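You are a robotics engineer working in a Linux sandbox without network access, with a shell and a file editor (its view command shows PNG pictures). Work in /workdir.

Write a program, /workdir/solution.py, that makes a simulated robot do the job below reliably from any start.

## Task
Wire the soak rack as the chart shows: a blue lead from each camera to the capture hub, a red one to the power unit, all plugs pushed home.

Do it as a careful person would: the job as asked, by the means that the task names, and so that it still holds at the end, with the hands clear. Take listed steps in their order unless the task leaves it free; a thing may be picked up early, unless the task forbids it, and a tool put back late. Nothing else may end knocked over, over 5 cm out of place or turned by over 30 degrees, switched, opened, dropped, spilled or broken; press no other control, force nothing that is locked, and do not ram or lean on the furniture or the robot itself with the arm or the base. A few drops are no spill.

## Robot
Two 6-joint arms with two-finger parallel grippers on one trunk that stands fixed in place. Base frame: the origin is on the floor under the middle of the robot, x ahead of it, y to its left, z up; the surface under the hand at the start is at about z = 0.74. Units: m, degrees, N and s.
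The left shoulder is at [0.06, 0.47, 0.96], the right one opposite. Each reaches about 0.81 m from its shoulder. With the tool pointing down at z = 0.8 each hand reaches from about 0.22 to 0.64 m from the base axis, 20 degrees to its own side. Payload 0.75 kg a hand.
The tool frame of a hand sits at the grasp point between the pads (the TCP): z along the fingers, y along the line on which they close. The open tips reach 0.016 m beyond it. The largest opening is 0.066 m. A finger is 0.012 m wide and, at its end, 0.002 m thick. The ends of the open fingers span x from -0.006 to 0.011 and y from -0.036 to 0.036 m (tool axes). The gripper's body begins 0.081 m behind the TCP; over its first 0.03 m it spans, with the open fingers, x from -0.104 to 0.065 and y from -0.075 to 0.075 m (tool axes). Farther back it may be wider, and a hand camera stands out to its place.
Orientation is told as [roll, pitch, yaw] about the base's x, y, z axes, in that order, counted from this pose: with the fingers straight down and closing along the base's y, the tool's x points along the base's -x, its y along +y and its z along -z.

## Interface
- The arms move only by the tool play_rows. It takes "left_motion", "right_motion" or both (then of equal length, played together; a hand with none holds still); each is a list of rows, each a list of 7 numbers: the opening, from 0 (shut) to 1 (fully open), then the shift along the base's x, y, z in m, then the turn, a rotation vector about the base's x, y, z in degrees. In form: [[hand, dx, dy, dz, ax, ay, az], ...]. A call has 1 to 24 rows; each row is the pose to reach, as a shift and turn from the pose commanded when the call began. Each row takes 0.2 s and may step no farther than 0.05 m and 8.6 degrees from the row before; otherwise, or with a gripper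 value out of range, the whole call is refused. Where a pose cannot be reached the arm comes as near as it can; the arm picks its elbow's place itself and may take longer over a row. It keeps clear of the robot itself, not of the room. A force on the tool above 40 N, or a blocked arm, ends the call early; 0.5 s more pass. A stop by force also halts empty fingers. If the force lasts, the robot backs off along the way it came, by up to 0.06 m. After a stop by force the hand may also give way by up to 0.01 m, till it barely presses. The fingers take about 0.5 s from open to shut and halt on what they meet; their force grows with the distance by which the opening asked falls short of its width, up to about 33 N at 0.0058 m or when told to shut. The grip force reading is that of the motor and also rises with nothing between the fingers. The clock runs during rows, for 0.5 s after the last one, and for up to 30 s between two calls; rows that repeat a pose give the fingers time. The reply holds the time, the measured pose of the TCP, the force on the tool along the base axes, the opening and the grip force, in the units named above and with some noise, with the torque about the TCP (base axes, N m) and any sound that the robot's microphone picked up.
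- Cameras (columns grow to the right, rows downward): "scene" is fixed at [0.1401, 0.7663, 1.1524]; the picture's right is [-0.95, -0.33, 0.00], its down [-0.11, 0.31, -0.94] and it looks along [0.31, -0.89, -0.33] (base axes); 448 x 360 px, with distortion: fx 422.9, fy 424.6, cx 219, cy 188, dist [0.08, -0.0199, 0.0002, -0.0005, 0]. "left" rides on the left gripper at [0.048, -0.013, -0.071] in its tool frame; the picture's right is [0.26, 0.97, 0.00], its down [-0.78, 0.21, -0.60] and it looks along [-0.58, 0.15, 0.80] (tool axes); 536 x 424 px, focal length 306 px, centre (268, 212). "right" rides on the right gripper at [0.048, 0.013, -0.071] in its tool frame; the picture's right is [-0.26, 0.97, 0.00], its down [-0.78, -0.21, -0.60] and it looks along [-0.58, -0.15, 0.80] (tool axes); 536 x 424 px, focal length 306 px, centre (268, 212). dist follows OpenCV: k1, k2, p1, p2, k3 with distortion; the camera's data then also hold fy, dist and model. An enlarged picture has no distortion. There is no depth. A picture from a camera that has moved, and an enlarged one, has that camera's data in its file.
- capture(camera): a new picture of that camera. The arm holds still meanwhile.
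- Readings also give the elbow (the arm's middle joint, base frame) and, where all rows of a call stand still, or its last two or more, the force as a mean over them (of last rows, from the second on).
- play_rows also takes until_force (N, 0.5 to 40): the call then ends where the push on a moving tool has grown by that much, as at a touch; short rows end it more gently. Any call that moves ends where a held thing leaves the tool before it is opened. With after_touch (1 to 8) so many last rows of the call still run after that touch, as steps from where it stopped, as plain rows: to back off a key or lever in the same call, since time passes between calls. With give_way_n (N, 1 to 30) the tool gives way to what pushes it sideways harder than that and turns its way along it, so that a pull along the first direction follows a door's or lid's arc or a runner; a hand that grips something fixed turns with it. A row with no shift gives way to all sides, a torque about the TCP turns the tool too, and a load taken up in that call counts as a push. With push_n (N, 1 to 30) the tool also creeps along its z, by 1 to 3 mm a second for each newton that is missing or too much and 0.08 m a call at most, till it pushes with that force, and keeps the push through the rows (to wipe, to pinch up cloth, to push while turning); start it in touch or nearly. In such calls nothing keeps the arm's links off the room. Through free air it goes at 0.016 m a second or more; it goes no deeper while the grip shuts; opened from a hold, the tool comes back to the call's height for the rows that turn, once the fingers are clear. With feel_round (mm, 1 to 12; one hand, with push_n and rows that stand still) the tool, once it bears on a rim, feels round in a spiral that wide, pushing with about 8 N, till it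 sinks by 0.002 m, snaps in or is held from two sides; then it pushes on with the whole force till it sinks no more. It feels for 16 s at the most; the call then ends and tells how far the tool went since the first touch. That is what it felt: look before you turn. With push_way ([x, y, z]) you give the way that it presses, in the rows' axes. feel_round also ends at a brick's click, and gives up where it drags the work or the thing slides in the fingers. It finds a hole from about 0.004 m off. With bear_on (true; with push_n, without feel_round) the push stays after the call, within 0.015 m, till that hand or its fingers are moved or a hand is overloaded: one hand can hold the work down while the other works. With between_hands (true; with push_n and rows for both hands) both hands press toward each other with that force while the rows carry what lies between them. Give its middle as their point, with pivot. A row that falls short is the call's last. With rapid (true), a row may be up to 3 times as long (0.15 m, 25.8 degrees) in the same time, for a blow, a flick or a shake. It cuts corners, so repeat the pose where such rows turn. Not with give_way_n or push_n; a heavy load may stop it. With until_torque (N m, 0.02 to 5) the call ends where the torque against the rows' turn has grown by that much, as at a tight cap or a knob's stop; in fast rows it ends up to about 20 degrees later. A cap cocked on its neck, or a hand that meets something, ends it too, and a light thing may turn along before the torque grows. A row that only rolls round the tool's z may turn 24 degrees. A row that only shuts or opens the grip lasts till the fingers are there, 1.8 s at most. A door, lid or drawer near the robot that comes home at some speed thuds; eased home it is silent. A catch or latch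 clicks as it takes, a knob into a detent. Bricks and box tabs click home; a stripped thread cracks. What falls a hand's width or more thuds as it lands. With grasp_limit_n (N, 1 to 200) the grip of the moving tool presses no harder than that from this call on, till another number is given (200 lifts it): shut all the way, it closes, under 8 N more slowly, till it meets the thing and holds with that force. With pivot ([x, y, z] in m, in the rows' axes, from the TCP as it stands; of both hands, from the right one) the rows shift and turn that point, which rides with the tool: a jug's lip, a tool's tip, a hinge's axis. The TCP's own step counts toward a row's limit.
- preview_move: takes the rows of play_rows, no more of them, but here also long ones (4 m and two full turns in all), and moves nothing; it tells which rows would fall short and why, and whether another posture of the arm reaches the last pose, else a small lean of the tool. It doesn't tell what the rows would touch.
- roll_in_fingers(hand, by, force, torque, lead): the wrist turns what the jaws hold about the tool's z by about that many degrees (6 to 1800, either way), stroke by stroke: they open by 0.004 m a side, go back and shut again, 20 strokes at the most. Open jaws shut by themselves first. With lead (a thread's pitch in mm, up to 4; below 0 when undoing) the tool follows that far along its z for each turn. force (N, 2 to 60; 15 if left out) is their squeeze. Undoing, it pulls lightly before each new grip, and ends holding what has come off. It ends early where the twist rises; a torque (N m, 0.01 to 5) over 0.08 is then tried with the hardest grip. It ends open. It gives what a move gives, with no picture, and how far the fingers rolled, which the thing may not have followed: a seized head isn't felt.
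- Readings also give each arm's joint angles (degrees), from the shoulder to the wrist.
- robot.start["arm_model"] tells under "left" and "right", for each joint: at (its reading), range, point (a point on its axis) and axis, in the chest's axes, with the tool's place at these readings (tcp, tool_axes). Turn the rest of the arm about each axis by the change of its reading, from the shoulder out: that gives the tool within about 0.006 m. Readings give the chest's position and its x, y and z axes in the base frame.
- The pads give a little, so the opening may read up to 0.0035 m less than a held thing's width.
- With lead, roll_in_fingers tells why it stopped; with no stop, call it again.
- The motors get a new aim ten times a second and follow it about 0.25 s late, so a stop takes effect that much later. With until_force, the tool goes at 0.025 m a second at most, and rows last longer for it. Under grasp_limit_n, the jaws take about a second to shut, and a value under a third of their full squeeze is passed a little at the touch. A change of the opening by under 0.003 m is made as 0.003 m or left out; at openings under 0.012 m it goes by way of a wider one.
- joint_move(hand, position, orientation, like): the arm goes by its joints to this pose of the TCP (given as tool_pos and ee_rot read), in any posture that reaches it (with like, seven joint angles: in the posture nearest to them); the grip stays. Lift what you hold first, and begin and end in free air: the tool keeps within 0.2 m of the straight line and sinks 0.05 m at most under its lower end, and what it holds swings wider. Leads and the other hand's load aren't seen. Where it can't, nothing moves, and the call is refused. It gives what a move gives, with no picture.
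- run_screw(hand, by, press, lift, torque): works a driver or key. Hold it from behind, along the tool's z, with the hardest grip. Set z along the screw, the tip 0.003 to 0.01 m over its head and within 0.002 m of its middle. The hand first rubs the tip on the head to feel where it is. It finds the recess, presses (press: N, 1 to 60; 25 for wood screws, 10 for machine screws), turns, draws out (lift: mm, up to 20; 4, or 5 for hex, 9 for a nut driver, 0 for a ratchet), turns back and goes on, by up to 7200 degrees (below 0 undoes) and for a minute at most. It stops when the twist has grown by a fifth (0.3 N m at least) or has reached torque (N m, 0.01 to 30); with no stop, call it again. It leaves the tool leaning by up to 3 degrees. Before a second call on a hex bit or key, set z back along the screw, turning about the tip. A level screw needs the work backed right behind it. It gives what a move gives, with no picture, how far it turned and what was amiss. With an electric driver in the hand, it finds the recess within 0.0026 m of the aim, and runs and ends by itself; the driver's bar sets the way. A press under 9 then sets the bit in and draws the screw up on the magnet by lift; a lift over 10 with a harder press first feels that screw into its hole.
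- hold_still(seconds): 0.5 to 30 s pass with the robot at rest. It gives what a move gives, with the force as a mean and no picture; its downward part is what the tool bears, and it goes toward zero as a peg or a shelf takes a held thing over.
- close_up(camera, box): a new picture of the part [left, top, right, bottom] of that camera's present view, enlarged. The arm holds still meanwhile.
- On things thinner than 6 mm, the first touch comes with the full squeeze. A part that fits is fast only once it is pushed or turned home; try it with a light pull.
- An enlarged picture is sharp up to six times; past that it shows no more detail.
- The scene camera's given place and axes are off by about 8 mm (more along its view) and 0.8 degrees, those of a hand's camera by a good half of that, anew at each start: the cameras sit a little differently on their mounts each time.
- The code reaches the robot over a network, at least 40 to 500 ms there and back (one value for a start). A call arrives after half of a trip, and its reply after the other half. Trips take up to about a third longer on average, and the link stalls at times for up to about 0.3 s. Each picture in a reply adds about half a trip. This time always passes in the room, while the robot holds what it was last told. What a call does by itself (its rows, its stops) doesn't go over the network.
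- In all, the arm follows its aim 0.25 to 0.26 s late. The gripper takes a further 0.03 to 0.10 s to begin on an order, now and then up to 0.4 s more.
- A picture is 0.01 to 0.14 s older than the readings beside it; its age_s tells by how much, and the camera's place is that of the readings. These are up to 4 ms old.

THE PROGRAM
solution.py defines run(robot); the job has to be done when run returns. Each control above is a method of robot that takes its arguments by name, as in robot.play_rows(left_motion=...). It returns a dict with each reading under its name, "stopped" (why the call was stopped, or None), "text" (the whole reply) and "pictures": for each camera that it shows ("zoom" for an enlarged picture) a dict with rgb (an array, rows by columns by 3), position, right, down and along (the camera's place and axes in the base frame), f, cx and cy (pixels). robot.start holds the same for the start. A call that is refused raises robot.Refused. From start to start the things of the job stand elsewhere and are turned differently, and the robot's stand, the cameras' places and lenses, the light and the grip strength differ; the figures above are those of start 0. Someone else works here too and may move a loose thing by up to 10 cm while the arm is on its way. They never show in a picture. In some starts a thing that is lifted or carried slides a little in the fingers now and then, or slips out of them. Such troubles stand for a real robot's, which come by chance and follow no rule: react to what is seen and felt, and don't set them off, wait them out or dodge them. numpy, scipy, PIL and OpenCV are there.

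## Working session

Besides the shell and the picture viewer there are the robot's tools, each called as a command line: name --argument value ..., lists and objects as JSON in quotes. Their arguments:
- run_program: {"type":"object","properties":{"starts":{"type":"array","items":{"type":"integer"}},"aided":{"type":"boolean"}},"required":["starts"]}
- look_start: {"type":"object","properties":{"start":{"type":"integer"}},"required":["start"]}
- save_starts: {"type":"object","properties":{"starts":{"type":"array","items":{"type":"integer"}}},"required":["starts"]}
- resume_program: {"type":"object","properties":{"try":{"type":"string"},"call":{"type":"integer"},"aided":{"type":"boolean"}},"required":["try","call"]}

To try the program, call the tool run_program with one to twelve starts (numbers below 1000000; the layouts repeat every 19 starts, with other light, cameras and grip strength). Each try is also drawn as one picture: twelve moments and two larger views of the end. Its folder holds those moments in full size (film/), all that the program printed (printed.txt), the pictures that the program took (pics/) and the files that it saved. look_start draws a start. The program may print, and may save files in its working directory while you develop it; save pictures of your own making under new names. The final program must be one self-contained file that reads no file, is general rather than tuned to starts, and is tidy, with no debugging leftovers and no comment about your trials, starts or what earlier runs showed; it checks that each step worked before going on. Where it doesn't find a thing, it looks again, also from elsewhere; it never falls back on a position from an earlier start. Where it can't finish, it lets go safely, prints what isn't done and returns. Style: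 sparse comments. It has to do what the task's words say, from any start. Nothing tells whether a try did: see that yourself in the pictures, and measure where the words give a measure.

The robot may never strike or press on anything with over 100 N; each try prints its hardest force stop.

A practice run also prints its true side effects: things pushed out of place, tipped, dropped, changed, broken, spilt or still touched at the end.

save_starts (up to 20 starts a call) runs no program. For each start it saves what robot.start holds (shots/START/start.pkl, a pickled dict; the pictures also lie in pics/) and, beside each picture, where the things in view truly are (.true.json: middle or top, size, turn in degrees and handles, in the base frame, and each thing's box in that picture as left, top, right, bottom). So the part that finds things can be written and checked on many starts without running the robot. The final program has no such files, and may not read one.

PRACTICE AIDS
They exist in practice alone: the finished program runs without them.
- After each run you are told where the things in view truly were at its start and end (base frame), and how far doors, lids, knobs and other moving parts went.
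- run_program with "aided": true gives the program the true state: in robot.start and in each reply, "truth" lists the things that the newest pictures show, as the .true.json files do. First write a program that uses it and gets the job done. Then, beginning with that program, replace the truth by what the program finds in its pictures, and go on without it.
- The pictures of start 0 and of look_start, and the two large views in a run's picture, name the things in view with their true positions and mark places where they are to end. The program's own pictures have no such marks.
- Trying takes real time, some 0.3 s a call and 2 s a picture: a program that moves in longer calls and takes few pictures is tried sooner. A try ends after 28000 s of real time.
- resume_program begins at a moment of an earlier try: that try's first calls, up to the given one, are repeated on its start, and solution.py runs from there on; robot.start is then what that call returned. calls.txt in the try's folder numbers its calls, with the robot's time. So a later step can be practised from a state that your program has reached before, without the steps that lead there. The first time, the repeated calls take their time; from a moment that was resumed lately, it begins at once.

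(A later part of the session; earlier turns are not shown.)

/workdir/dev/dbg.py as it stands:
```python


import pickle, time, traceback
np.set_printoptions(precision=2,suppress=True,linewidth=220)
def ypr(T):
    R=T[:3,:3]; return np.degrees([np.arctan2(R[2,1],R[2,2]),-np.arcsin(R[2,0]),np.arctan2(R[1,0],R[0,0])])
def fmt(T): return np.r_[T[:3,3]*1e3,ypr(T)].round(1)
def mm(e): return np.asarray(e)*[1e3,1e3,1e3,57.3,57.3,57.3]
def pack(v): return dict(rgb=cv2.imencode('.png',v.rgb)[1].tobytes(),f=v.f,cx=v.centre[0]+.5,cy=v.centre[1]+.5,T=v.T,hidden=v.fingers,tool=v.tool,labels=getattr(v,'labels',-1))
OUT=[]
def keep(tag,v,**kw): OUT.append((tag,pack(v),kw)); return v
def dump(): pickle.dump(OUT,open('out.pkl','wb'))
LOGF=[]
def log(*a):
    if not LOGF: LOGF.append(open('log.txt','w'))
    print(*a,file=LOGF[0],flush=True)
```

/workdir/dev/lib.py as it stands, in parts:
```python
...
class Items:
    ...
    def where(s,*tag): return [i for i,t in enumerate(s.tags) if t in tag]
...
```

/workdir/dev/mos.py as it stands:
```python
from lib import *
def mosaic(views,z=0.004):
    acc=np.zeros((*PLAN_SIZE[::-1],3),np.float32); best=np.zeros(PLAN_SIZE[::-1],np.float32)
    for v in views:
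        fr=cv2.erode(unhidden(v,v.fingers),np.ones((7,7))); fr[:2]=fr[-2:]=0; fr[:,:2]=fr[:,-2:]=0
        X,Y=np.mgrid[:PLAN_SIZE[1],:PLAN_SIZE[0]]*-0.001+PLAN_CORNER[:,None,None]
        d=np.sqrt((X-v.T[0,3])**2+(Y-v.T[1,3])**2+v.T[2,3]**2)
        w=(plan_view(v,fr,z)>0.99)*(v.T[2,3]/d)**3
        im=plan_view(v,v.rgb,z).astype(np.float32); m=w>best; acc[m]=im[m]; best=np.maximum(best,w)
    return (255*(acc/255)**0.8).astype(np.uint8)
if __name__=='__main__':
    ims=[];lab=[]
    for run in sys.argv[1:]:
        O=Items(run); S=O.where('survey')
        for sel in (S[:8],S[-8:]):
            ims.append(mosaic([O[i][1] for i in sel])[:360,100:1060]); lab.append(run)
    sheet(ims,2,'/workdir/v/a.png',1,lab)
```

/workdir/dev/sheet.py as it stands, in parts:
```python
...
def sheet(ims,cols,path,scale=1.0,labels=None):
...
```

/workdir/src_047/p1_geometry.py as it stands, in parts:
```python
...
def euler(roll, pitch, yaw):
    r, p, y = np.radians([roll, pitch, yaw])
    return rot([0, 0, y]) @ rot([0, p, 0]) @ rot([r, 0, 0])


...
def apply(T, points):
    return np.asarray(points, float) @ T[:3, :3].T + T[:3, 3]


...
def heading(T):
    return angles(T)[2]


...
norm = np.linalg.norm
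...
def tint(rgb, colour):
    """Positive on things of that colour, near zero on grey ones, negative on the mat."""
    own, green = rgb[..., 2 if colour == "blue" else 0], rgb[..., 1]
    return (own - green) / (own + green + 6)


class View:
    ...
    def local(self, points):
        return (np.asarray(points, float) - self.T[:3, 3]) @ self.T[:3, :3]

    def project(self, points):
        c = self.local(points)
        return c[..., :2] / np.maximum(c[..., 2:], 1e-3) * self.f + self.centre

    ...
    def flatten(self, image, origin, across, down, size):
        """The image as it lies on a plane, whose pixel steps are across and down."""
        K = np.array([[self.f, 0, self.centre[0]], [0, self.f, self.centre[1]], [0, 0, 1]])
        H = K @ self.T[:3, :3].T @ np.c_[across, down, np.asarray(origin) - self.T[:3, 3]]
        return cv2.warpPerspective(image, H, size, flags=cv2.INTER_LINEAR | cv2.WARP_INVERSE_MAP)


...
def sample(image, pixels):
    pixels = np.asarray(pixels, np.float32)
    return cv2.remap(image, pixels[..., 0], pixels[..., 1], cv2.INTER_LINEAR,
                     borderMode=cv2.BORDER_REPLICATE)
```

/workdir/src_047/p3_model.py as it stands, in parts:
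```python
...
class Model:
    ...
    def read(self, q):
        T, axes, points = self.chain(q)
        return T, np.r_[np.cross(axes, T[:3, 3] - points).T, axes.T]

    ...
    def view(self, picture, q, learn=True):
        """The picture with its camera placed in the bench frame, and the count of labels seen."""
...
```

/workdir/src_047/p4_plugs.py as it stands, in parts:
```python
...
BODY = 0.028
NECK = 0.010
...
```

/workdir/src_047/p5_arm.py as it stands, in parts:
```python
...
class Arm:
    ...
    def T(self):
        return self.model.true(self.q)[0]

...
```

```bash
cd /workdir/runs; ls -d 047_* 049_*; grep -n "FAILED\|^==\|relay\|moved" 047_start260/log.txt | tail -70 | cut -c1-190
```

```text
047_start241
047_start249
047_start251
047_start255
047_start257
047_start258
047_start260
047_start268
047_start270
047_start274
047_start276
047_start277
049_start20
049_start21
049_start22
049_start23
049_start25
049_start27
049_start29
049_start30
049_start42
049_start46
610:  moved blue plug for hub port 1 [-21.  290.9   5.    0.   -0.    0. ] [  6.2 267.9   5.2  -0.7  -0.    7.6] 0.84
611:  moved blue plug for hub port 1 [  6.2 267.9   5.2  -0.7  -0.    7.6] [  2.7 251.6   5.4   2.    0.3   1.8] 0.52
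618:  FAILED Failed('it is no longer where it was') 
619:== blue plug for hub port 1 [  0.7 254.5  19.1 136.2   1.1   3.6] t 2493.0 pic 255
635:  FAILED Failed('it is not right home') 
636:== blue plug for hub port 1 [  0.  291.   32.3   0.   -0.    0. ] t 2539.8 pic 259
639:  moved blue plug for hub port 1 [-21. 291.   5.   0.  -0.   0.] [  5.6 268.5   5.2  -0.4   0.1  -4.2] 0.75
672:== blue plug for camera B [-195.1   -7.6    5.     0.3    0.     0. ] t 2744.5 pic 297
680:  FAILED Failed('the fingers closed to 0 mm') 
681:== blue plug for camera B [-184.9  -61.1    5.     0.    -0.    -1.7] t 2789.9 pic 300
684:  FAILED Failed('the left arm fell short') 
690:  moved blue plug for camera C [-179.2  -14.6   10.    69.3   -0.5  128.8] [-173.7   -2.6    5.     0.    -0.  -179.3] 0.76
691:  moved blue plug for camera B [-184.9  -61.1    5.     0.    -0.    -1.7] [-196.5   -2.     4.8    2.2   -0.3    7.6] 1.0
695:  relay left -20 0 0 True [-186.   30.    5.    0.   -0.    0.]
699:  FAILED Failed('the fingers came down on something') 
700:== blue plug for camera B [-197.1   -2.2    5.     0.2    0.3    7.8] t 2892.2 pic 317
708:  FAILED Failed('the fingers closed to 11 mm') 
709:== blue plug for camera B [-186.8    6.1    5.     0.    -0.    11.1] t 2928.6 pic 320
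710:  moved blue plug for camera C [-173.7   -2.6    5.     0.    -0.  -179.3] [-156.9   -0.7    5.     0.    -0.   174.7] 0.66
715:  relay left 12 0 0 True [-171.   30.    5.    0.   -0.    0.]
720:  FAILED Failed('the fingers closed to 0 mm') 
721:== blue plug for camera B [-177.7   -2.2    5.     0.    -0.   -54.3] t 2973.2 pic 323
731:  FAILED Failed('it sits badly in the fingers') 
732:== red plug for power unit port 4 [-169.7 -263.1    5.5    0.5    0.3    4.9] t 3036.5 pic 327
755:== red plug for camera C [-167.8 -216.7    5.1   -0.4    0.4   14.3] t 3091.9 pic 332
777:== red plug for camera D [ -91.5 -328.4    5.2   -0.1    1.1  -14.8] t 3149.1 pic 337
800:== red plug for power unit port 2 [-108.1 -373.9    5.1   -0.5    0.2  -23.6] t 3206.8 pic 342
823:== blue plug for camera A [-66.9 350.    4.7   1.2   0.4  -2.3] t 3265.3 pic 347
846:  FAILED Failed('it is not right home') 
847:== blue plug for camera A [ -0.2 122.3  32.2  -2.5   0.2  -5. ] t 3330.6 pic 352
860:  FAILED Failed('it is not right home') 
861:== blue plug for camera A [ -0.3 122.2  32.2  -1.9   0.3  -5.5] t 3371.1 pic 356
897:== blue plug for hub port 3 [-69.7 398.5   4.3   1.9  -0.2   2.6] t 3475.0 pic 373
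934:== blue plug for hub port 2 [-119.8  256.5    4.7    0.5    0.5    0.9] t 3591.2 pic 391
957:== blue plug for camera C [-156.9   -0.7    5.     0.    -0.   174.7] t 3652.1 pic 396
961:  relay right 0 180 -38 True [-172.9   22.     5.     0.    -0.    30. ]
965:  FAILED Failed('the fingers came down on something') 
966:== blue plug for camera C [-159.8    1.4    8.4   81.1    1.6  172.8] t 3686.8 pic 399
971:  relay right 0 0 -38 True [-172.3    5.9    5.     0.    -0.    25. ]
975:  FAILED Failed('the fingers came down on something') 
976:== blue plug for camera C [-155.9   11.7    8.5  -84.     2.9  157.7] t 3779.2 pic 402
980:  relay right -20 0 -38 True [-157.3    5.9    5.     0.    -0.    25. ]
985:  FAILED Failed('the fingers closed to 0 mm') 
986:== blue plug for camera C [-152.7   15.5    5.     0.    -0.   155.1] t 3884.4 pic 405
993:  moved blue plug for camera C [-152.7   15.5    5.     0.    -0.   155.1] [-137.3    6.5    4.9    0.3    0.4  132.4] 0.54
998:  FAILED Failed('it was not found') 
999:== blue plug for camera C [-137.3    6.5    4.9    0.3    0.4  132.4] t 4051.0 pic 439
1002:  FAILED Failed('it was not found') 
1003:== blue plug for camera C [-137.3    6.5    4.9    0.3    0.4  132.4] t 4160.7 pic 465
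1008:  relay right 12 0 -38 True [-157.3   -9.1    5.     0.    -0.    25. ]
1012:  FAILED Failed('the fingers came down on something') 
1013:== blue plug for camera B [-157.9  111.6    4.6   -0.6    0.4   27.4] t 4249.1 pic 468
1051:== blue plug for camera C [-144.1    9.5    8.6   93.6    5.7  134.2] t 4365.1 pic 488
1057:  FAILED Failed('it stands on its edge') 
1058:== blue plug for camera C [-149.     5.7    9.3  -67.7    0.9  144.4] t 4381.8 pic 491
1062:  relay right -10 0 -38 True [-157.3   -9.1    5.     0.    -0.    25. ]
1066:  FAILED Failed('the fingers came down on something') 
1067:== blue plug for camera C [-149.     5.7    9.4  -68.1    1.7  144.5] t 4478.1 pic 494
1071:  relay left 12 0 38 True [-171.   15.    5.    0.   -0.    0.]
1073:  FAILED Failed("a pose is out of the left arm's reach") 
1074:== blue plug for camera C [-154.1    3.1    7.8  -92.     2.9  157.1] t 4503.1 pic 496
1078:  relay left 12 0 38 True [-171.   15.    5.    0.   -0.    0.]
1080:  FAILED Failed("a pose is out of the left arm's reach") 
1081:== blue plug for camera C [-153.9    3.     7.8  -92.     2.6  157.2] t 4528.7 pic 498
1085:  relay left 12 0 38 True [-171.   15.    5.    0.   -0.    0.]
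1087:  FAILED Failed("a pose is out of the left arm's reach") 
1088:== blue plug for camera C [-154.     3.1    7.7  -91.9    2.9  157.1] t 4554.4 pic 500
1092:  relay left 12 0 38 True [-171.   15.    5.    0.   -0.    0.]
1094:  FAILED Failed("a pose is out of the left arm's reach") 
1095:== blue plug for hub port 1 [ -0.6 290.5  32.1   0.1  -0.    4.1] t 4580.2 pic 502
```

```bash
cd /workdir; cat src/p3_model.py
```

```text
# Arm model

JOINTS = [0, 1, 3, 4, 5, 6]
# Unknowns: joint offsets, camera mount, the bench's pose, sag of the joints, link lengths.
PRIOR = np.r_[0.025, 0.012, 0.012, 0.06, 0.03, 0.06, [0.005] * 3, [0.008] * 3,
              0.04, 0.04, 0.01, 0.004, 0.004, 0.03, 0.002, 0.002, 0.01, 0.002, 0.002]
PLAY = np.radians([0.05, 0.05, 0.07, 0.12, 0.12, 0.12])


def read_pose(reply, side):
    return pose(euler(*reply[f"{side}_ee_rot"]) @ DOWN, reply[f"{side}_tool_pos"])


class Model:
    """Kinematics of one arm, as read and as it truly stands in the bench frame."""

    def __init__(self, start, side):
        data = start["arm_model"][side]
        self.at = np.radians(data["at"])[JOINTS]
        self.limits = np.radians(data["range"])[JOINTS]
        self.axes = np.array(data["axis"])[JOINTS]
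        self.axes /= norm(self.axes, axis=1, keepdims=True)
        self.points = np.array(data["point"])[JOINTS] + start["chest position"]
        self.tool = pose(rot(rotvec(np.array(data["tool_axes"]).T)),
                         np.add(data["tcp"], start["chest position"]))
        self.mount = inverse(read_pose(start, side)) @ camera_pose(start["pictures"][side])
        self.bench = np.eye(4)
        self.unknowns = np.zeros(len(PRIOR))
        self.spread = np.diag(PRIOR ** 2)
        self.play = np.zeros(6)
        self.sightings = []

    def chain(self, q):
        """The tool's pose in the base frame, with the joints' axes and places."""
        R, t = np.eye(3), np.zeros(3)
        axes, points = np.empty((2, 6, 3))
        for k, (axis, point) in enumerate(zip(self.axes, self.points)):
            axes[k], points[k] = R @ axis, R @ point + t
            R = R @ rot(axis * (q[k] - self.at[k]))
            t = points[k] - R @ point
        return pose(R, t) @ self.tool, axes, points

    def read(self, q):
        T, axes, points = self.chain(q)
        return T, np.r_[np.cross(axes, T[:3, 3] - points).T, axes.T]

    def true(self, q):
        """The tool's pose in the bench frame and its Jacobian."""
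        T, axes, points, _, _ = self.corrected(q, self.play)
        return T, np.r_[np.cross(axes, T[:3, 3] - points).T, axes.T]

    @staticmethod
    def loads(T, axes, points):
        """Gravity's torque on the shoulder, the elbow and the wrist."""
        masses = np.array([points[2], points[4], T[:3, 3]]) * [[7], [7], [4]]
        arms = np.cumsum(masses[::-1], 0)[::-1] - points[[1, 2, 4]] * [[18], [11], [4]]
        return arms[:, 0] * axes[[1, 2, 4], 1] - arms[:, 1] * axes[[1, 2, 4], 0]

    def corrected(self, q, play):
        u = self.unknowns
        loads = self.loads(*self.chain(q))
        q = q + u[:6] + play
        q[[1, 2, 4]] += u[18:21] * loads
        T, axes, points = self.chain(q)
        B = self.base()
        points = apply(B, points)
        links = np.array([points[2] - points[1], points[4] - points[2]])
        links /= norm(links, axis=1, keepdims=True)
        return moved(B @ T, u[21:23] @ links), axes @ B[:3, :3].T, points, loads, links

    def base(self):
        return pose(rot(self.unknowns[15:18]), self.unknowns[12:15]) @ self.bench

    def wrist(self, goal):
        return apply(goal @ inverse(self.tool), self.points[4])

    def stretch(self, goal):
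        """Distance from the shoulder to the wrist at a pose of the tool."""
        return norm(self.wrist(goal) - apply(self.base(), self.points[1]))

    def lens(self):
        """The camera's pose in the tool frame."""
        return moved(self.mount, self.unknowns[6:12])

    def camera(self, q, play):
        """The camera's pose, and how it moves with the unknowns and with the joints."""
        T, axes, points, loads, links = self.corrected(q, play)
        C = T @ self.lens()
        J = np.r_[np.cross(axes, C[:3, 3] - points).T, axes.T]
        H = np.zeros((6, len(PRIOR)))
        H[:, :6] = J
        H[:3, 6:9] = H[3:, 9:12] = T[:3, :3]
        H[:, 12:18] = np.eye(6)
        H[:3, 15:18] = np.cross(np.eye(3), C[:3, 3] - self.unknowns[12:15]).T
        H[:, 18:21] = J[:, [1, 2, 4]] * loads
        H[:3, 21:23] = links.T
        return C, H, J

    def solve(self, goal, q, forward):
        """Joint angles near q for a pose, and the distance and angle left over."""
        for _ in range(25):
            T, J = forward(q)
            error = twist(goal, T) * [1, 1, 1, 0.2, 0.2, 0.2]
            J = J * np.array([1, 1, 1, 0.2, 0.2, 0.2])[:, None]
            step = np.linalg.solve(J.T @ J + 1e-5 * np.eye(6), J.T @ error)
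            if norm(error) < 2e-5 or np.abs(step).max() < 1e-5:
                break
            q = q + step * min(1, 0.25 / np.abs(step).max())
            q = np.clip(q, *self.limits.T)
        return q, norm(error)

    def view(self, picture, q, learn=True):
        """The picture with its camera placed in the bench frame, and the count of labels seen."""
        q, _ = self.solve(camera_pose(picture) @ inverse(self.mount), q, self.read)
        C, H, J = self.camera(q, np.zeros(6))
        noise = (J * PLAY ** 2) @ J.T + np.diag([2e-4] * 3 + [5e-4] * 3) ** 2
        view = View(picture, C)
        view.labels, info, pull = find_labels(view, H @ self.spread @ H.T + noise)
        if learn and view.labels >= (1 if len(self.sightings) > 3 else 6):
            soften = np.linalg.inv(np.eye(6) + info @ noise)
            self.sightings.append((q, view.T, soften @ info, soften @ pull))
            self.calibrate()
            C, _, J = self.camera(q, np.zeros(6))
            self.play = PLAY ** 2 * (J.T @ soften @ (info @ twist(view.T, C) + pull))
        elif learn:
            view.T, self.play = C, np.zeros(6)
        return view

    def calibrate(self):
        for _ in range(4 if len(self.sightings) < 8 else 1):
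            normal, right = np.diag(PRIOR ** -2), -self.unknowns / PRIOR ** 2
            for q, seen, info, pull in self.sightings:
                C, H, _ = self.camera(q, np.zeros(6))
                error = twist(seen, C)
                weight = 1 / (1 + error @ info @ error / 60) if len(self.sightings) >= 8 else 1
                normal = normal + weight * H.T @ info @ H
                right = right + weight * H.T @ (info @ error + pull)
            self.spread = np.linalg.inv(normal)
            self.unknowns = self.unknowns + self.spread @ right

    def find_bench(self, picture, q):
        """Searches a picture for the boxes, wherever they stand ahead."""
        best, found = 0, None
        for x, y in itertools.product((0.54, 0.48, 0.60), sorted(np.arange(-4, 5) * 0.05, key=abs)):
            self.bench = pose(None, [-x, -y, -0.74])
            count = self.view(picture, q, learn=False).labels
            if count > best:
                best, found = count, self.bench
            if best >= 16:
                break
        self.bench = found if best >= 8 else np.eye(4)
        return best >= 8
```

```bash
cd /workdir/dev; cat > t70.py <<'E'
from lib import *
run=sys.argv[1]
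it=Items(run); ims=[];labs=[]
for i in it.where('behind'):
    t,v,kw=it[i]; col,T=kw['plugs'][kw['me']]
    R=euler(0,0,heading(T)); o=T[:3,3]*[1,1,0]+R@[-0.02,0.045,0.003]
    flat=v.flatten(v.rgb,o,-R[:,1]/3000,-R[:,0]/3000,(270,420))
    ims.append(np.clip(flat*1.3,0,255).astype(np.uint8)); labs.append(f"{i} {T[0,3]*1e3:.0f},{T[1,3]*1e3:.0f}")
sheet(ims,8,'/workdir/v/a.png',1,labs)
E
python3 t70.py 049_start23; cat sheet.py
```

```text
import cv2,numpy as np
def sheet(ims,cols,path,scale=1.0,labels=None):
    h=max(i.shape[0] for i in ims); w=max(i.shape[1] for i in ims)
    out=[]
    for k,i in enumerate(ims):
        if i.ndim==2: i=cv2.cvtColor(i,cv2.COLOR_GRAY2RGB)
        t=np.zeros((h,w,3),np.uint8); t[:i.shape[0],:i.shape[1]]=i[...,::-1]
        if labels: cv2.putText(t,str(labels[k]),(4,16),0,0.5,(0,255,255),1)
        out.append(t)
    while len(out)%cols: out.append(out[0]*0)
    m=np.vstack([np.hstack(out[i:i+cols]) for i in range(0,len(out),cols)])
    if scale!=1: m=cv2.resize(m,None,fx=scale,fy=scale,interpolation=cv2.INTER_AREA if scale<1 else cv2.INTER_CUBIC)
    cv2.imwrite(path,m)
```

View /workdir/v/a.png

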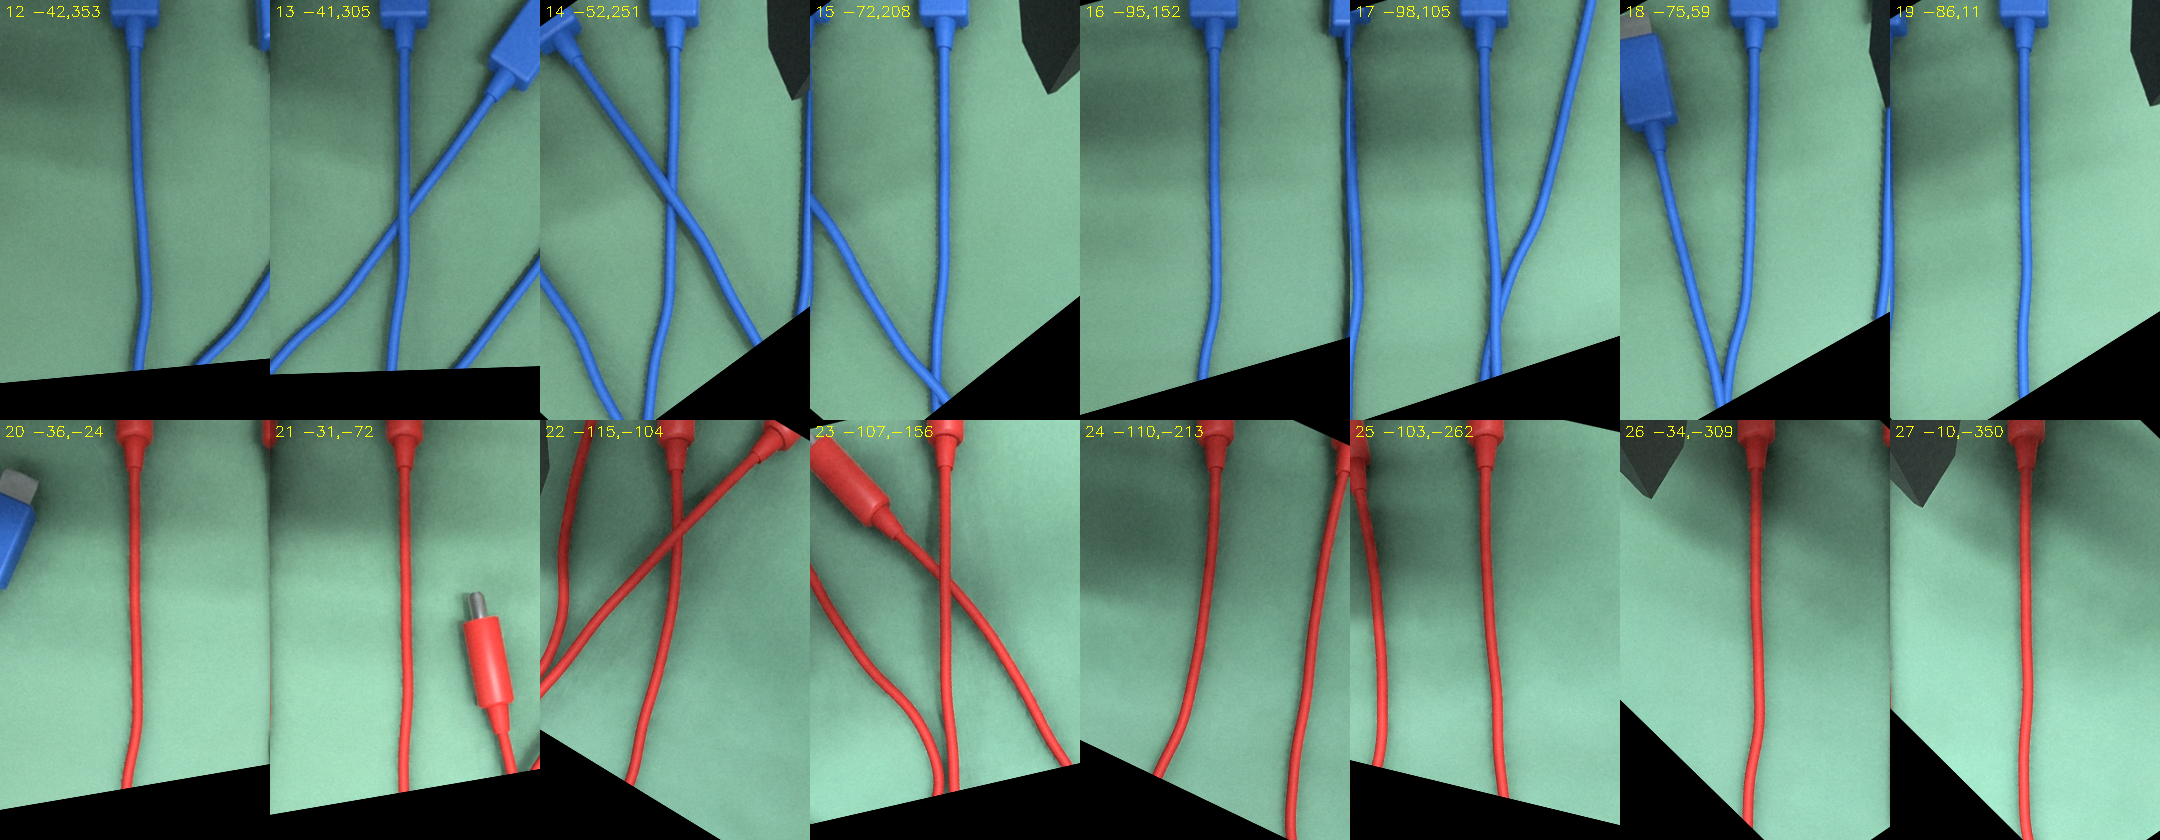

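```bash
cd /workdir/dev; cat > tr.py <<'E'
def follow_cable(view, colour, T):
    """Points, a millimetre apart, along the start of a loose plug's cable."""
    mask = (tint(view.smooth, colour) > 0.09).astype(np.float32)
    scale = view.f / view.local(T[:3, 3])[2]
    core = cv2.GaussianBlur(mask, (0, 0), 0.0012 * scale)
    start = apply(T, [-BODY - NECK, 0, 0]) * [1, 1, 0] + [0, 0, 0.004]
    paths = start + np.arange(-2, 2.1, 0.5)[:, None, None] * 0.001 * T[:3, 1] * [1, 1, 0]
    yaws, costs = np.full(len(paths), np.radians(heading(T))), np.zeros(len(paths))
    turns = np.radians(np.arange(-24, 25, 2))
    for _ in range(11):
        yaws = np.add.outer(yaws, turns).ravel()
        paths = np.repeat(paths, len(turns), 0)
        way = np.c_[np.cos(yaws), np.sin(yaws), 0 * yaws]
        piece = paths[:, -1:] - 0.001 * np.arange(1, 11)[:, None] * way[:, None]
        px = view.project(piece)
        seen = ((px > 0) & (px < view.size)).all(2)
        misfit = np.where(seen, np.abs(sample(core, px) - 0.88), 0.1)
        costs = np.add.outer(costs, 4 * turns ** 2).ravel() + misfit.mean(1)
        _, best = np.unique(np.round(np.c_[piece[:, -1] * 2000, yaws * 30])[np.argsort(costs)], axis=0, return_index=True)
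        best = np.argsort(costs)[np.sort(best)[:150]]
        paths, yaws, costs = np.concatenate([paths, piece], 1)[best], yaws[best], costs[best]
    path = paths[0]
    px = view.project(path)
    good = ((px > 0) & (px < view.size)).all(1) & (sample(core, px[None])[0] > 0.5)
    return path[:np.argmin(np.r_[good, False])]
E
cat > t71.py <<'E'
from lib import *
exec(open('tr.py').read())
ims=[];labs=[]
for run in sys.argv[1:]:
  it=Items(run)
  for i in it.where('behind'):
    t,v,kw=it[i]; col,T=kw['plugs'][kw['me']]
    t0=time.time(); me=follow_cable(v,col,T); cross=[]
    for k,(c,U) in enumerate(kw['plugs']):
        if k//2!=kw['me']//2 and norm(U[:3,3]-T[:3,3])<0.12:
            o=follow_cable(v,c,U)
            if len(o) and len(me):
                d=norm(me[:,None]-o,axis=2)
                if d.min()<0.005: cross.append((k,o,d.min()))
    if not cross and len(me)>60: continue
    R=euler(0,0,heading(T)); o=T[:3,3]*[1,1,0]+R@[-0.02,0.045,0.004]
    flat=np.clip(v.flatten(v.rgb,o,-R[:,1]/3000,-R[:,0]/3000,(270,420))*1.3,0,255).astype(np.uint8)
    for P,cc in [(me,(255,255,0))]+[(c[1],(255,255,255)) for c in cross]:
        for p in P[::2]:
            q=(o-p)@R*3000
            if 0<=q[1]<269 and 0<=q[0]<419: flat[int(round(q[0])),int(round(q[1]))]=cc
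    ims.append(flat); labs.append(f"{run[-2:]}:{i} "+' '.join(f'{c[2]*1e3:.1f}' for c in cross)+f' {time.time()-t0:.1f}s')
print(len(ims))
for k in range(0,len(ims),21): sheet(ims[k:k+21],7,f'/workdir/v/a{k//21}.png',1,labs[k:k+21])
E
OMP_NUM_THREADS=1 python3 t71.py $(cd ../runs; ls -d 049_*)
```

```text
23
```

View /workdir/v/a0.png

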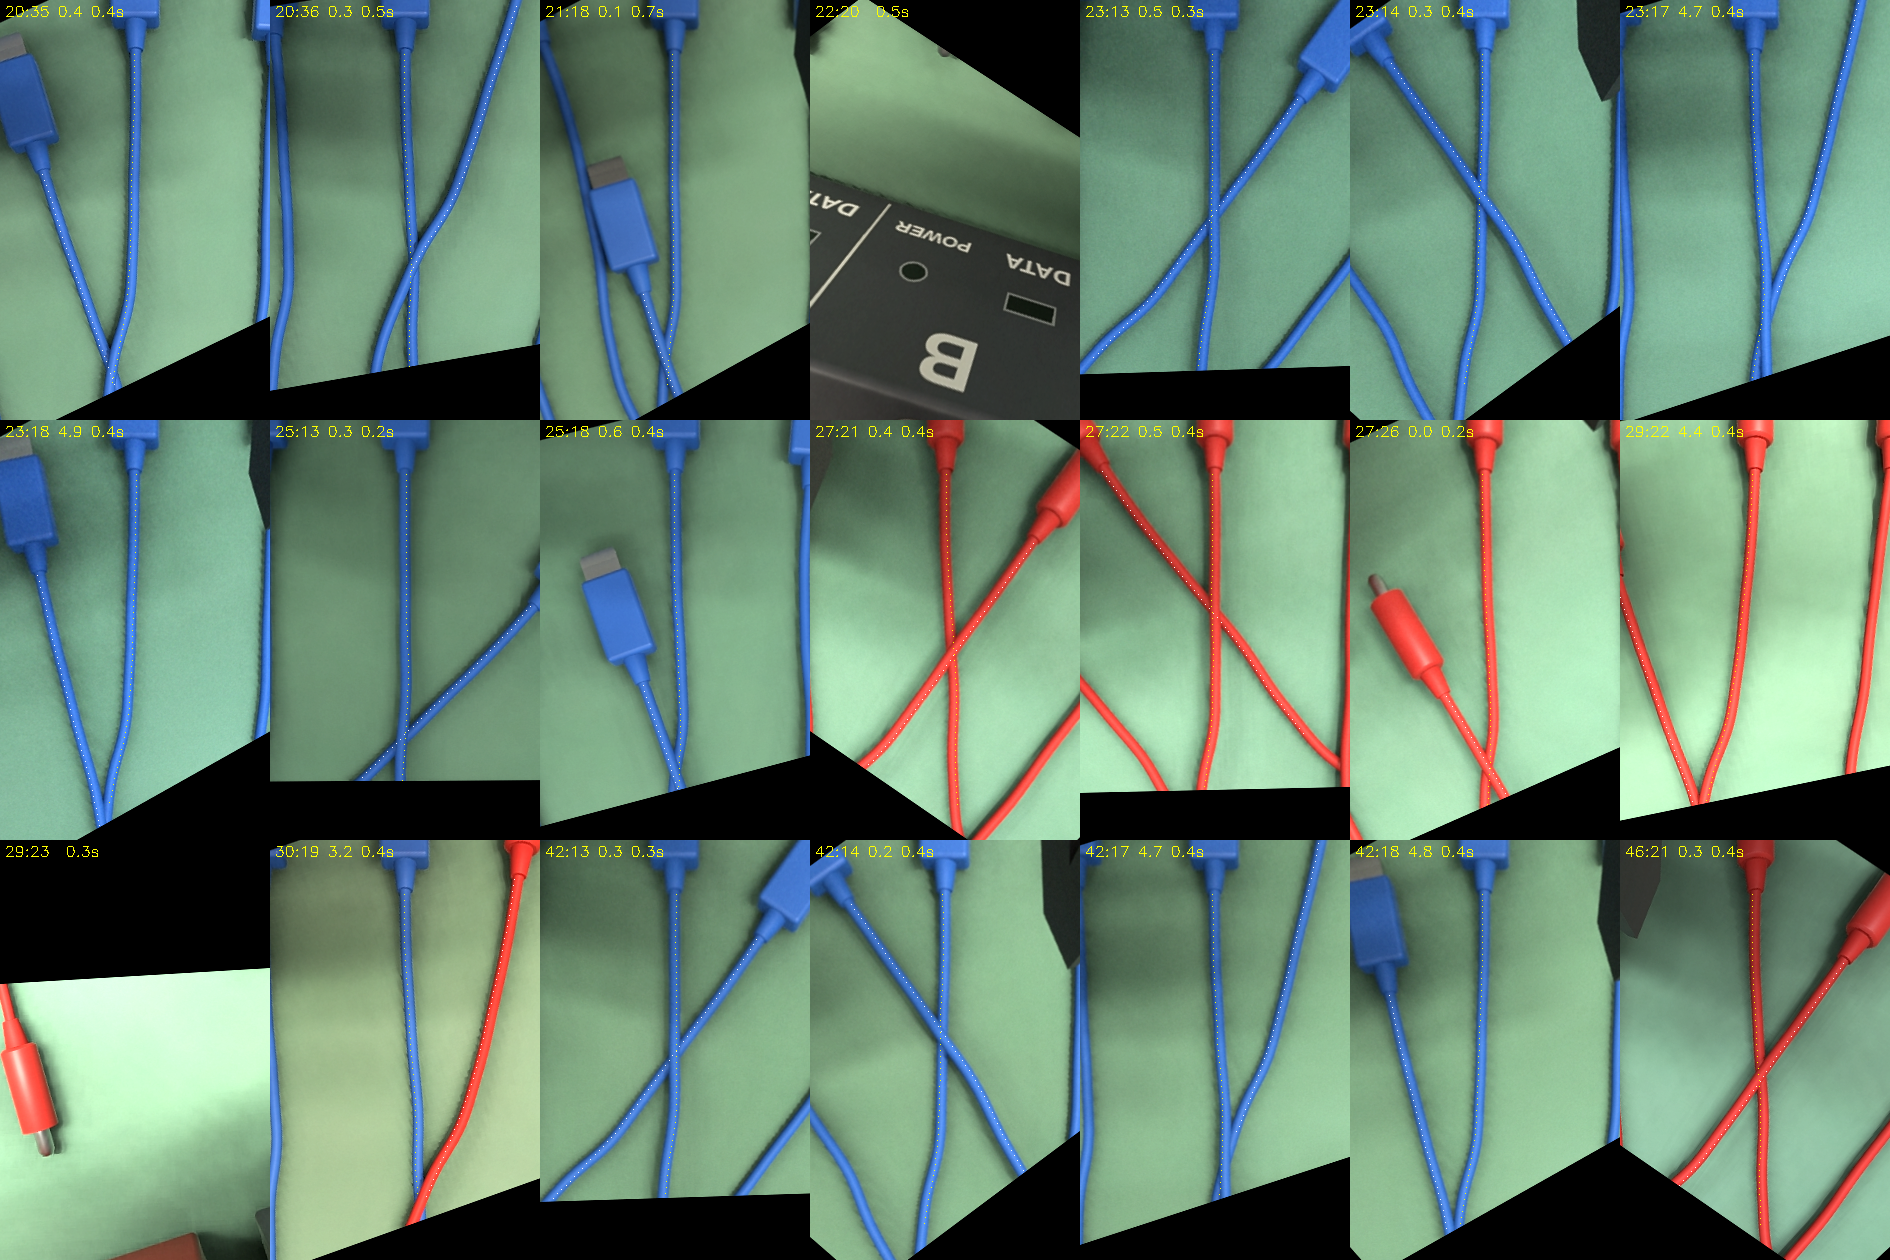

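```bash
cd /workdir/dev; cat >> tr.py <<'E'


def unevenness(view, colour, path, k, reach):
    """How much a cable's shading changes along it about its k-th point, as where another crosses it."""
    part = path[max(0, k - reach):k + reach + 1]
    part = cv2.resize(part, (3, 4 * len(part)))
    way = part[-1] - part[0]
    aside = np.cross(way, [0, 0, 1]) / norm(way)
    lines = part + np.linspace(-0.0012, 0.0012, 5)[:, None, None] * aside
    light = np.log(sample(view.smooth, view.project(lines))[..., 2 if colour == "blue" else 0] + 10)
    light = cv2.GaussianBlur(light, (0, 0), 1.5, sigmaY=0.1)
    return np.abs(np.diff(light, axis=1)).sum(1).mean()
E
cat > t72.py <<'E'
from lib import *
exec(open('tr.py').read())
ims=[];labs=[]
for run in sys.argv[1:]:
  it=Items(run)
  for i in it.where('behind'):
    t,v,kw=it[i]; col,T=kw['plugs'][kw['me']]
    me=follow_cable(v,col,T)
    for k,(c,U) in enumerate(kw['plugs']):
        if k//2!=kw['me']//2 and norm(U[:3,3]-T[:3,3])<0.12:
            o=follow_cable(v,c,U)
            if len(o) and len(me):
                d=norm(me[:,None]-o,axis=2)
                if d.min()<0.0015:
                    a,b=np.unravel_index(d.argmin(),d.shape)
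                    reach=int((d.min(1)<0.003).sum()/2+2)
                    u1,u2=unevenness(v,col,me,a,reach),unevenness(v,c,o,b,reach)
                    print(run[-2:],i,a,b,reach,round(u1,3),round(u2,3),round(u1/u2,2))
                    R=euler(0,0,heading(T)); og=me[a]+R@[0.02,0.02,0]
                    flat=np.clip(v.flatten(v.rgb,og,-R[:,1]/7000,-R[:,0]/7000,(280,280))*1.3,0,255).astype(np.uint8)
                    ims.append(flat); labs.append(f'{run[-2:]}:{i} {u1/u2:.2f}')
sheet(ims,6,f'/workdir/v/a.png',1,labs)
E
OMP_NUM_THREADS=1 python3 t72.py $(cd ../runs; ls -d 049_*)
```

```text
20 35 109 72 5 0.174 0.692 0.25
20 36 72 109 6 0.968 0.148 6.53
21 18 107 28 8 0.763 0.324 2.35
23 13 54 49 7 0.362 0.948 0.38
23 14 45 51 7 1.185 0.46 2.58
25 13 86 59 7 0.473 1.087 0.44
25 18 105 36 6 0.385 0.122 3.14
27 21 60 45 6 0.782 0.324 2.41
27 22 46 59 7 0.487 0.947 0.51
27 26 98 28 7 0.958 0.177 5.41
42 13 52 46 7 0.339 0.918 0.37
42 14 45 51 7 1.029 0.434 2.37
46 21 63 49 7 1.109 0.521 2.13
46 22 49 63 6 0.443 1.279 0.35
46 26 98 28 7 1.265 0.259 4.89
```

View /workdir/v/a.png

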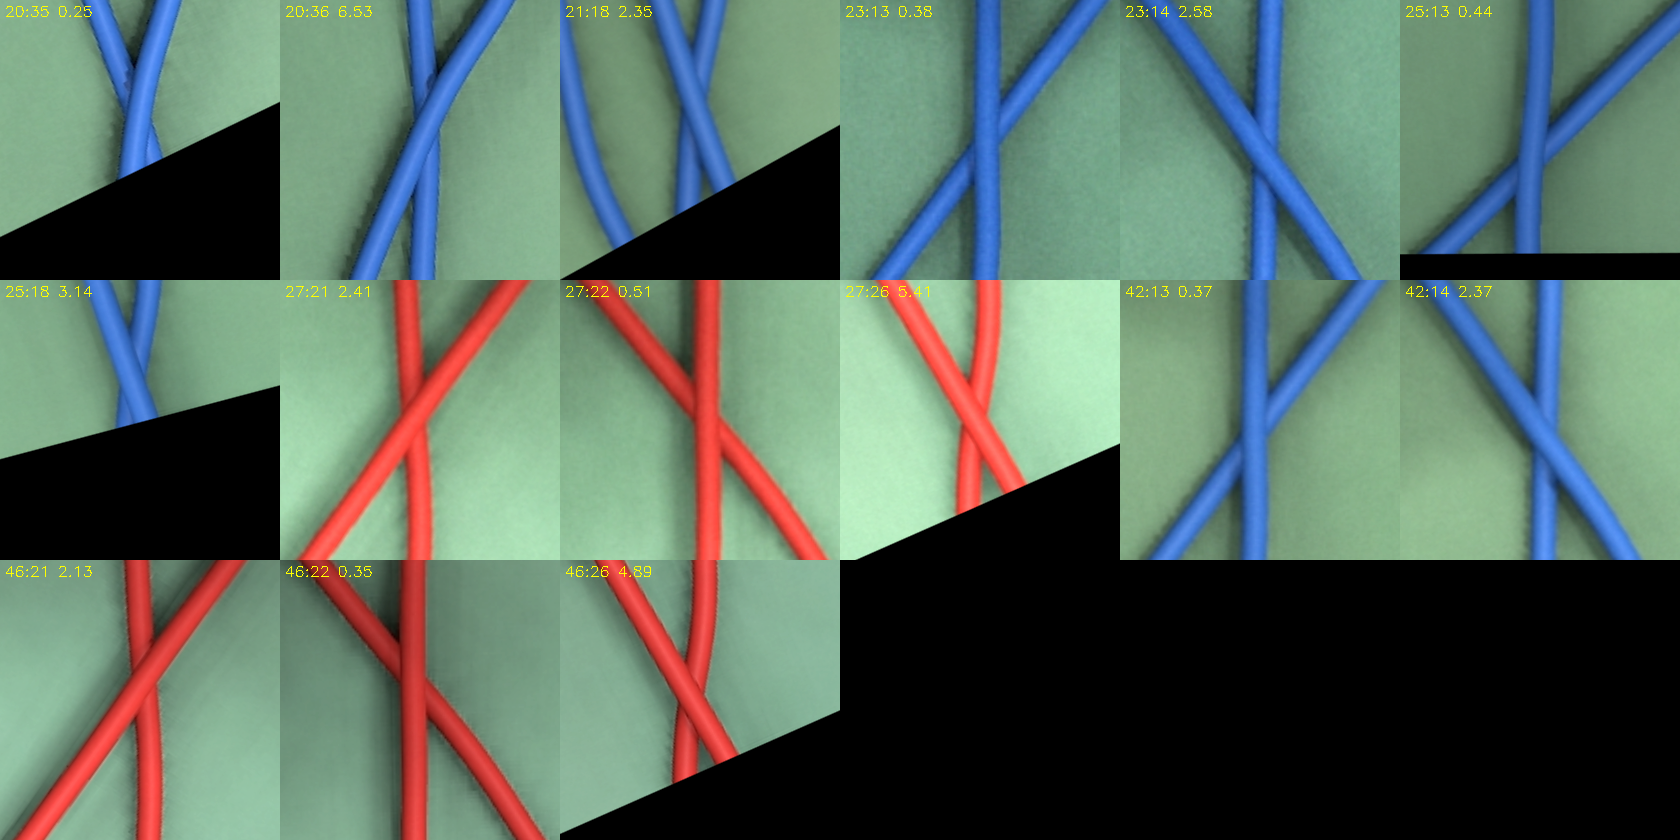

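```bash
cd /workdir/dev; cat ms.py; cat t46.py; for r in 047_start260 047_start251 047_start270; do python3 - <<E
from lib import *
it=Items('$r'); print('$r',it.where('mark'),it.where('survey'))
E
done
```

```text
"""ms.py cols RUN:a-b ...: mosaics of picture ranges"""
from mos import *
ims=[];lab=[]
for a in sys.argv[2:]:
    run,sel=a.split(':'); O=Items(run)
    for r in sel.split(','):
        i,j=(list(map(int,r.split('-')))*2)[:2] if '-' not in r else map(int,r.split('-'))
        vs=[O[k][1] for k in range(i,j+1) if O.tags[k] in ('survey','over','after')]
        ims.append(mosaic(vs)[110:500,120:700]); lab.append(f'{run[9:]}:{r}')
sheet(ims,int(sys.argv[1]),'/workdir/v/a.png',1900/580/int(sys.argv[1]) if int(sys.argv[1])>2 else 1.4,lab)
from mos import *
ims=[];lab=[]
for run in sys.argv[1:]:
    O=Items(run); S=O.where('survey')
    ims.append(mosaic([O[i][1] for i in S[-12:]])[110:400,220:940]); lab.append(run)
sheet(ims,3,'/workdir/v/a.png',0.9,lab)
047_start260 [12, 67] [0, 1, 2, 3, 4, 5, 6, 7, 8, 9, 10, 11, 55, 56, 57, 58, 59, 60, 61, 62, 63, 64, 65, 66, 98, 99, 100, 101, 102, 103, 104, 105, 106, 107, 108, 109, 185, 186, 187, 188, 189, 190, 191, 192, 193, 194, 195, 196, 228, 229, 230, 231, 232, 233, 234, 235, 236, 237, 238, 239, 240, 241, 242, 243, 244, 245, 246, 247, 248, 249, 250, 251, 261, 262, 263, 264, 265, 266, 267, 268, 269, 270, 271, 272, 273, 274, 275, 276, 277, 278, 279, 280, 281, 282, 283, 284, 302, 303, 304, 305, 306, 307, 308, 309, 310, 311, 312, 313, 407, 408, 409, 410, 411, 412, 413, 414, 415, 416, 417, 418, 427, 428, 429, 430, 431, 432, 433, 434, 435, 436, 437, 438, 441, 442, 443, 444, 445, 446, 447, 448, 449, 450, 451, 452, 453, 454, 455, 456, 457, 458, 459, 460, 461, 462, 463, 464, 521, 522, 523, 524, 525, 526, 527, 528, 529, 530, 531, 532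]
047_start251 [12, 81] [0, 1, 2, 3, 4, 5, 6, 7, 8, 9, 10, 11, 69, 70, 71, 72, 73, 74, 75, 76, 77, 78, 79, 80, 137, 138, 139, 140, 141, 142, 143, 144, 145, 146, 147, 148, 194, 195, 196, 197, 198, 199, 200, 201, 202, 203, 204, 205, 224, 225, 226, 227, 228, 229, 230, 231, 232, 233, 234, 235, 245, 246, 247, 248, 249, 250, 251, 252, 253, 254, 255, 256, 266, 267, 268, 269, 270, 271, 272, 273, 274, 275, 276, 277, 327, 328, 329, 330, 331, 332, 333, 334, 335, 336, 337, 338]
047_start270 [12, 81] [0, 1, 2, 3, 4, 5, 6, 7, 8, 9, 10, 11, 69, 70, 71, 72, 73, 74, 75, 76, 77, 78, 79, 80, 89, 90, 91, 92, 93, 94, 95, 96, 97, 98, 99, 100, 111, 112, 113, 114, 115, 116, 117, 118, 119, 120, 121, 122, 160, 161, 162, 163, 164, 165, 166, 167, 168, 169, 170, 171, 208, 209, 210, 211, 212, 213, 214, 215, 216, 217, 218, 219, 247, 248, 249, 250, 251, 252, 253, 254, 255, 256, 257, 258, 290, 291, 292, 293, 294, 295, 296, 297, 298, 299, 300, 301, 331, 332, 333, 334, 335, 336, 337, 338, 339, 340, 341, 342]
```

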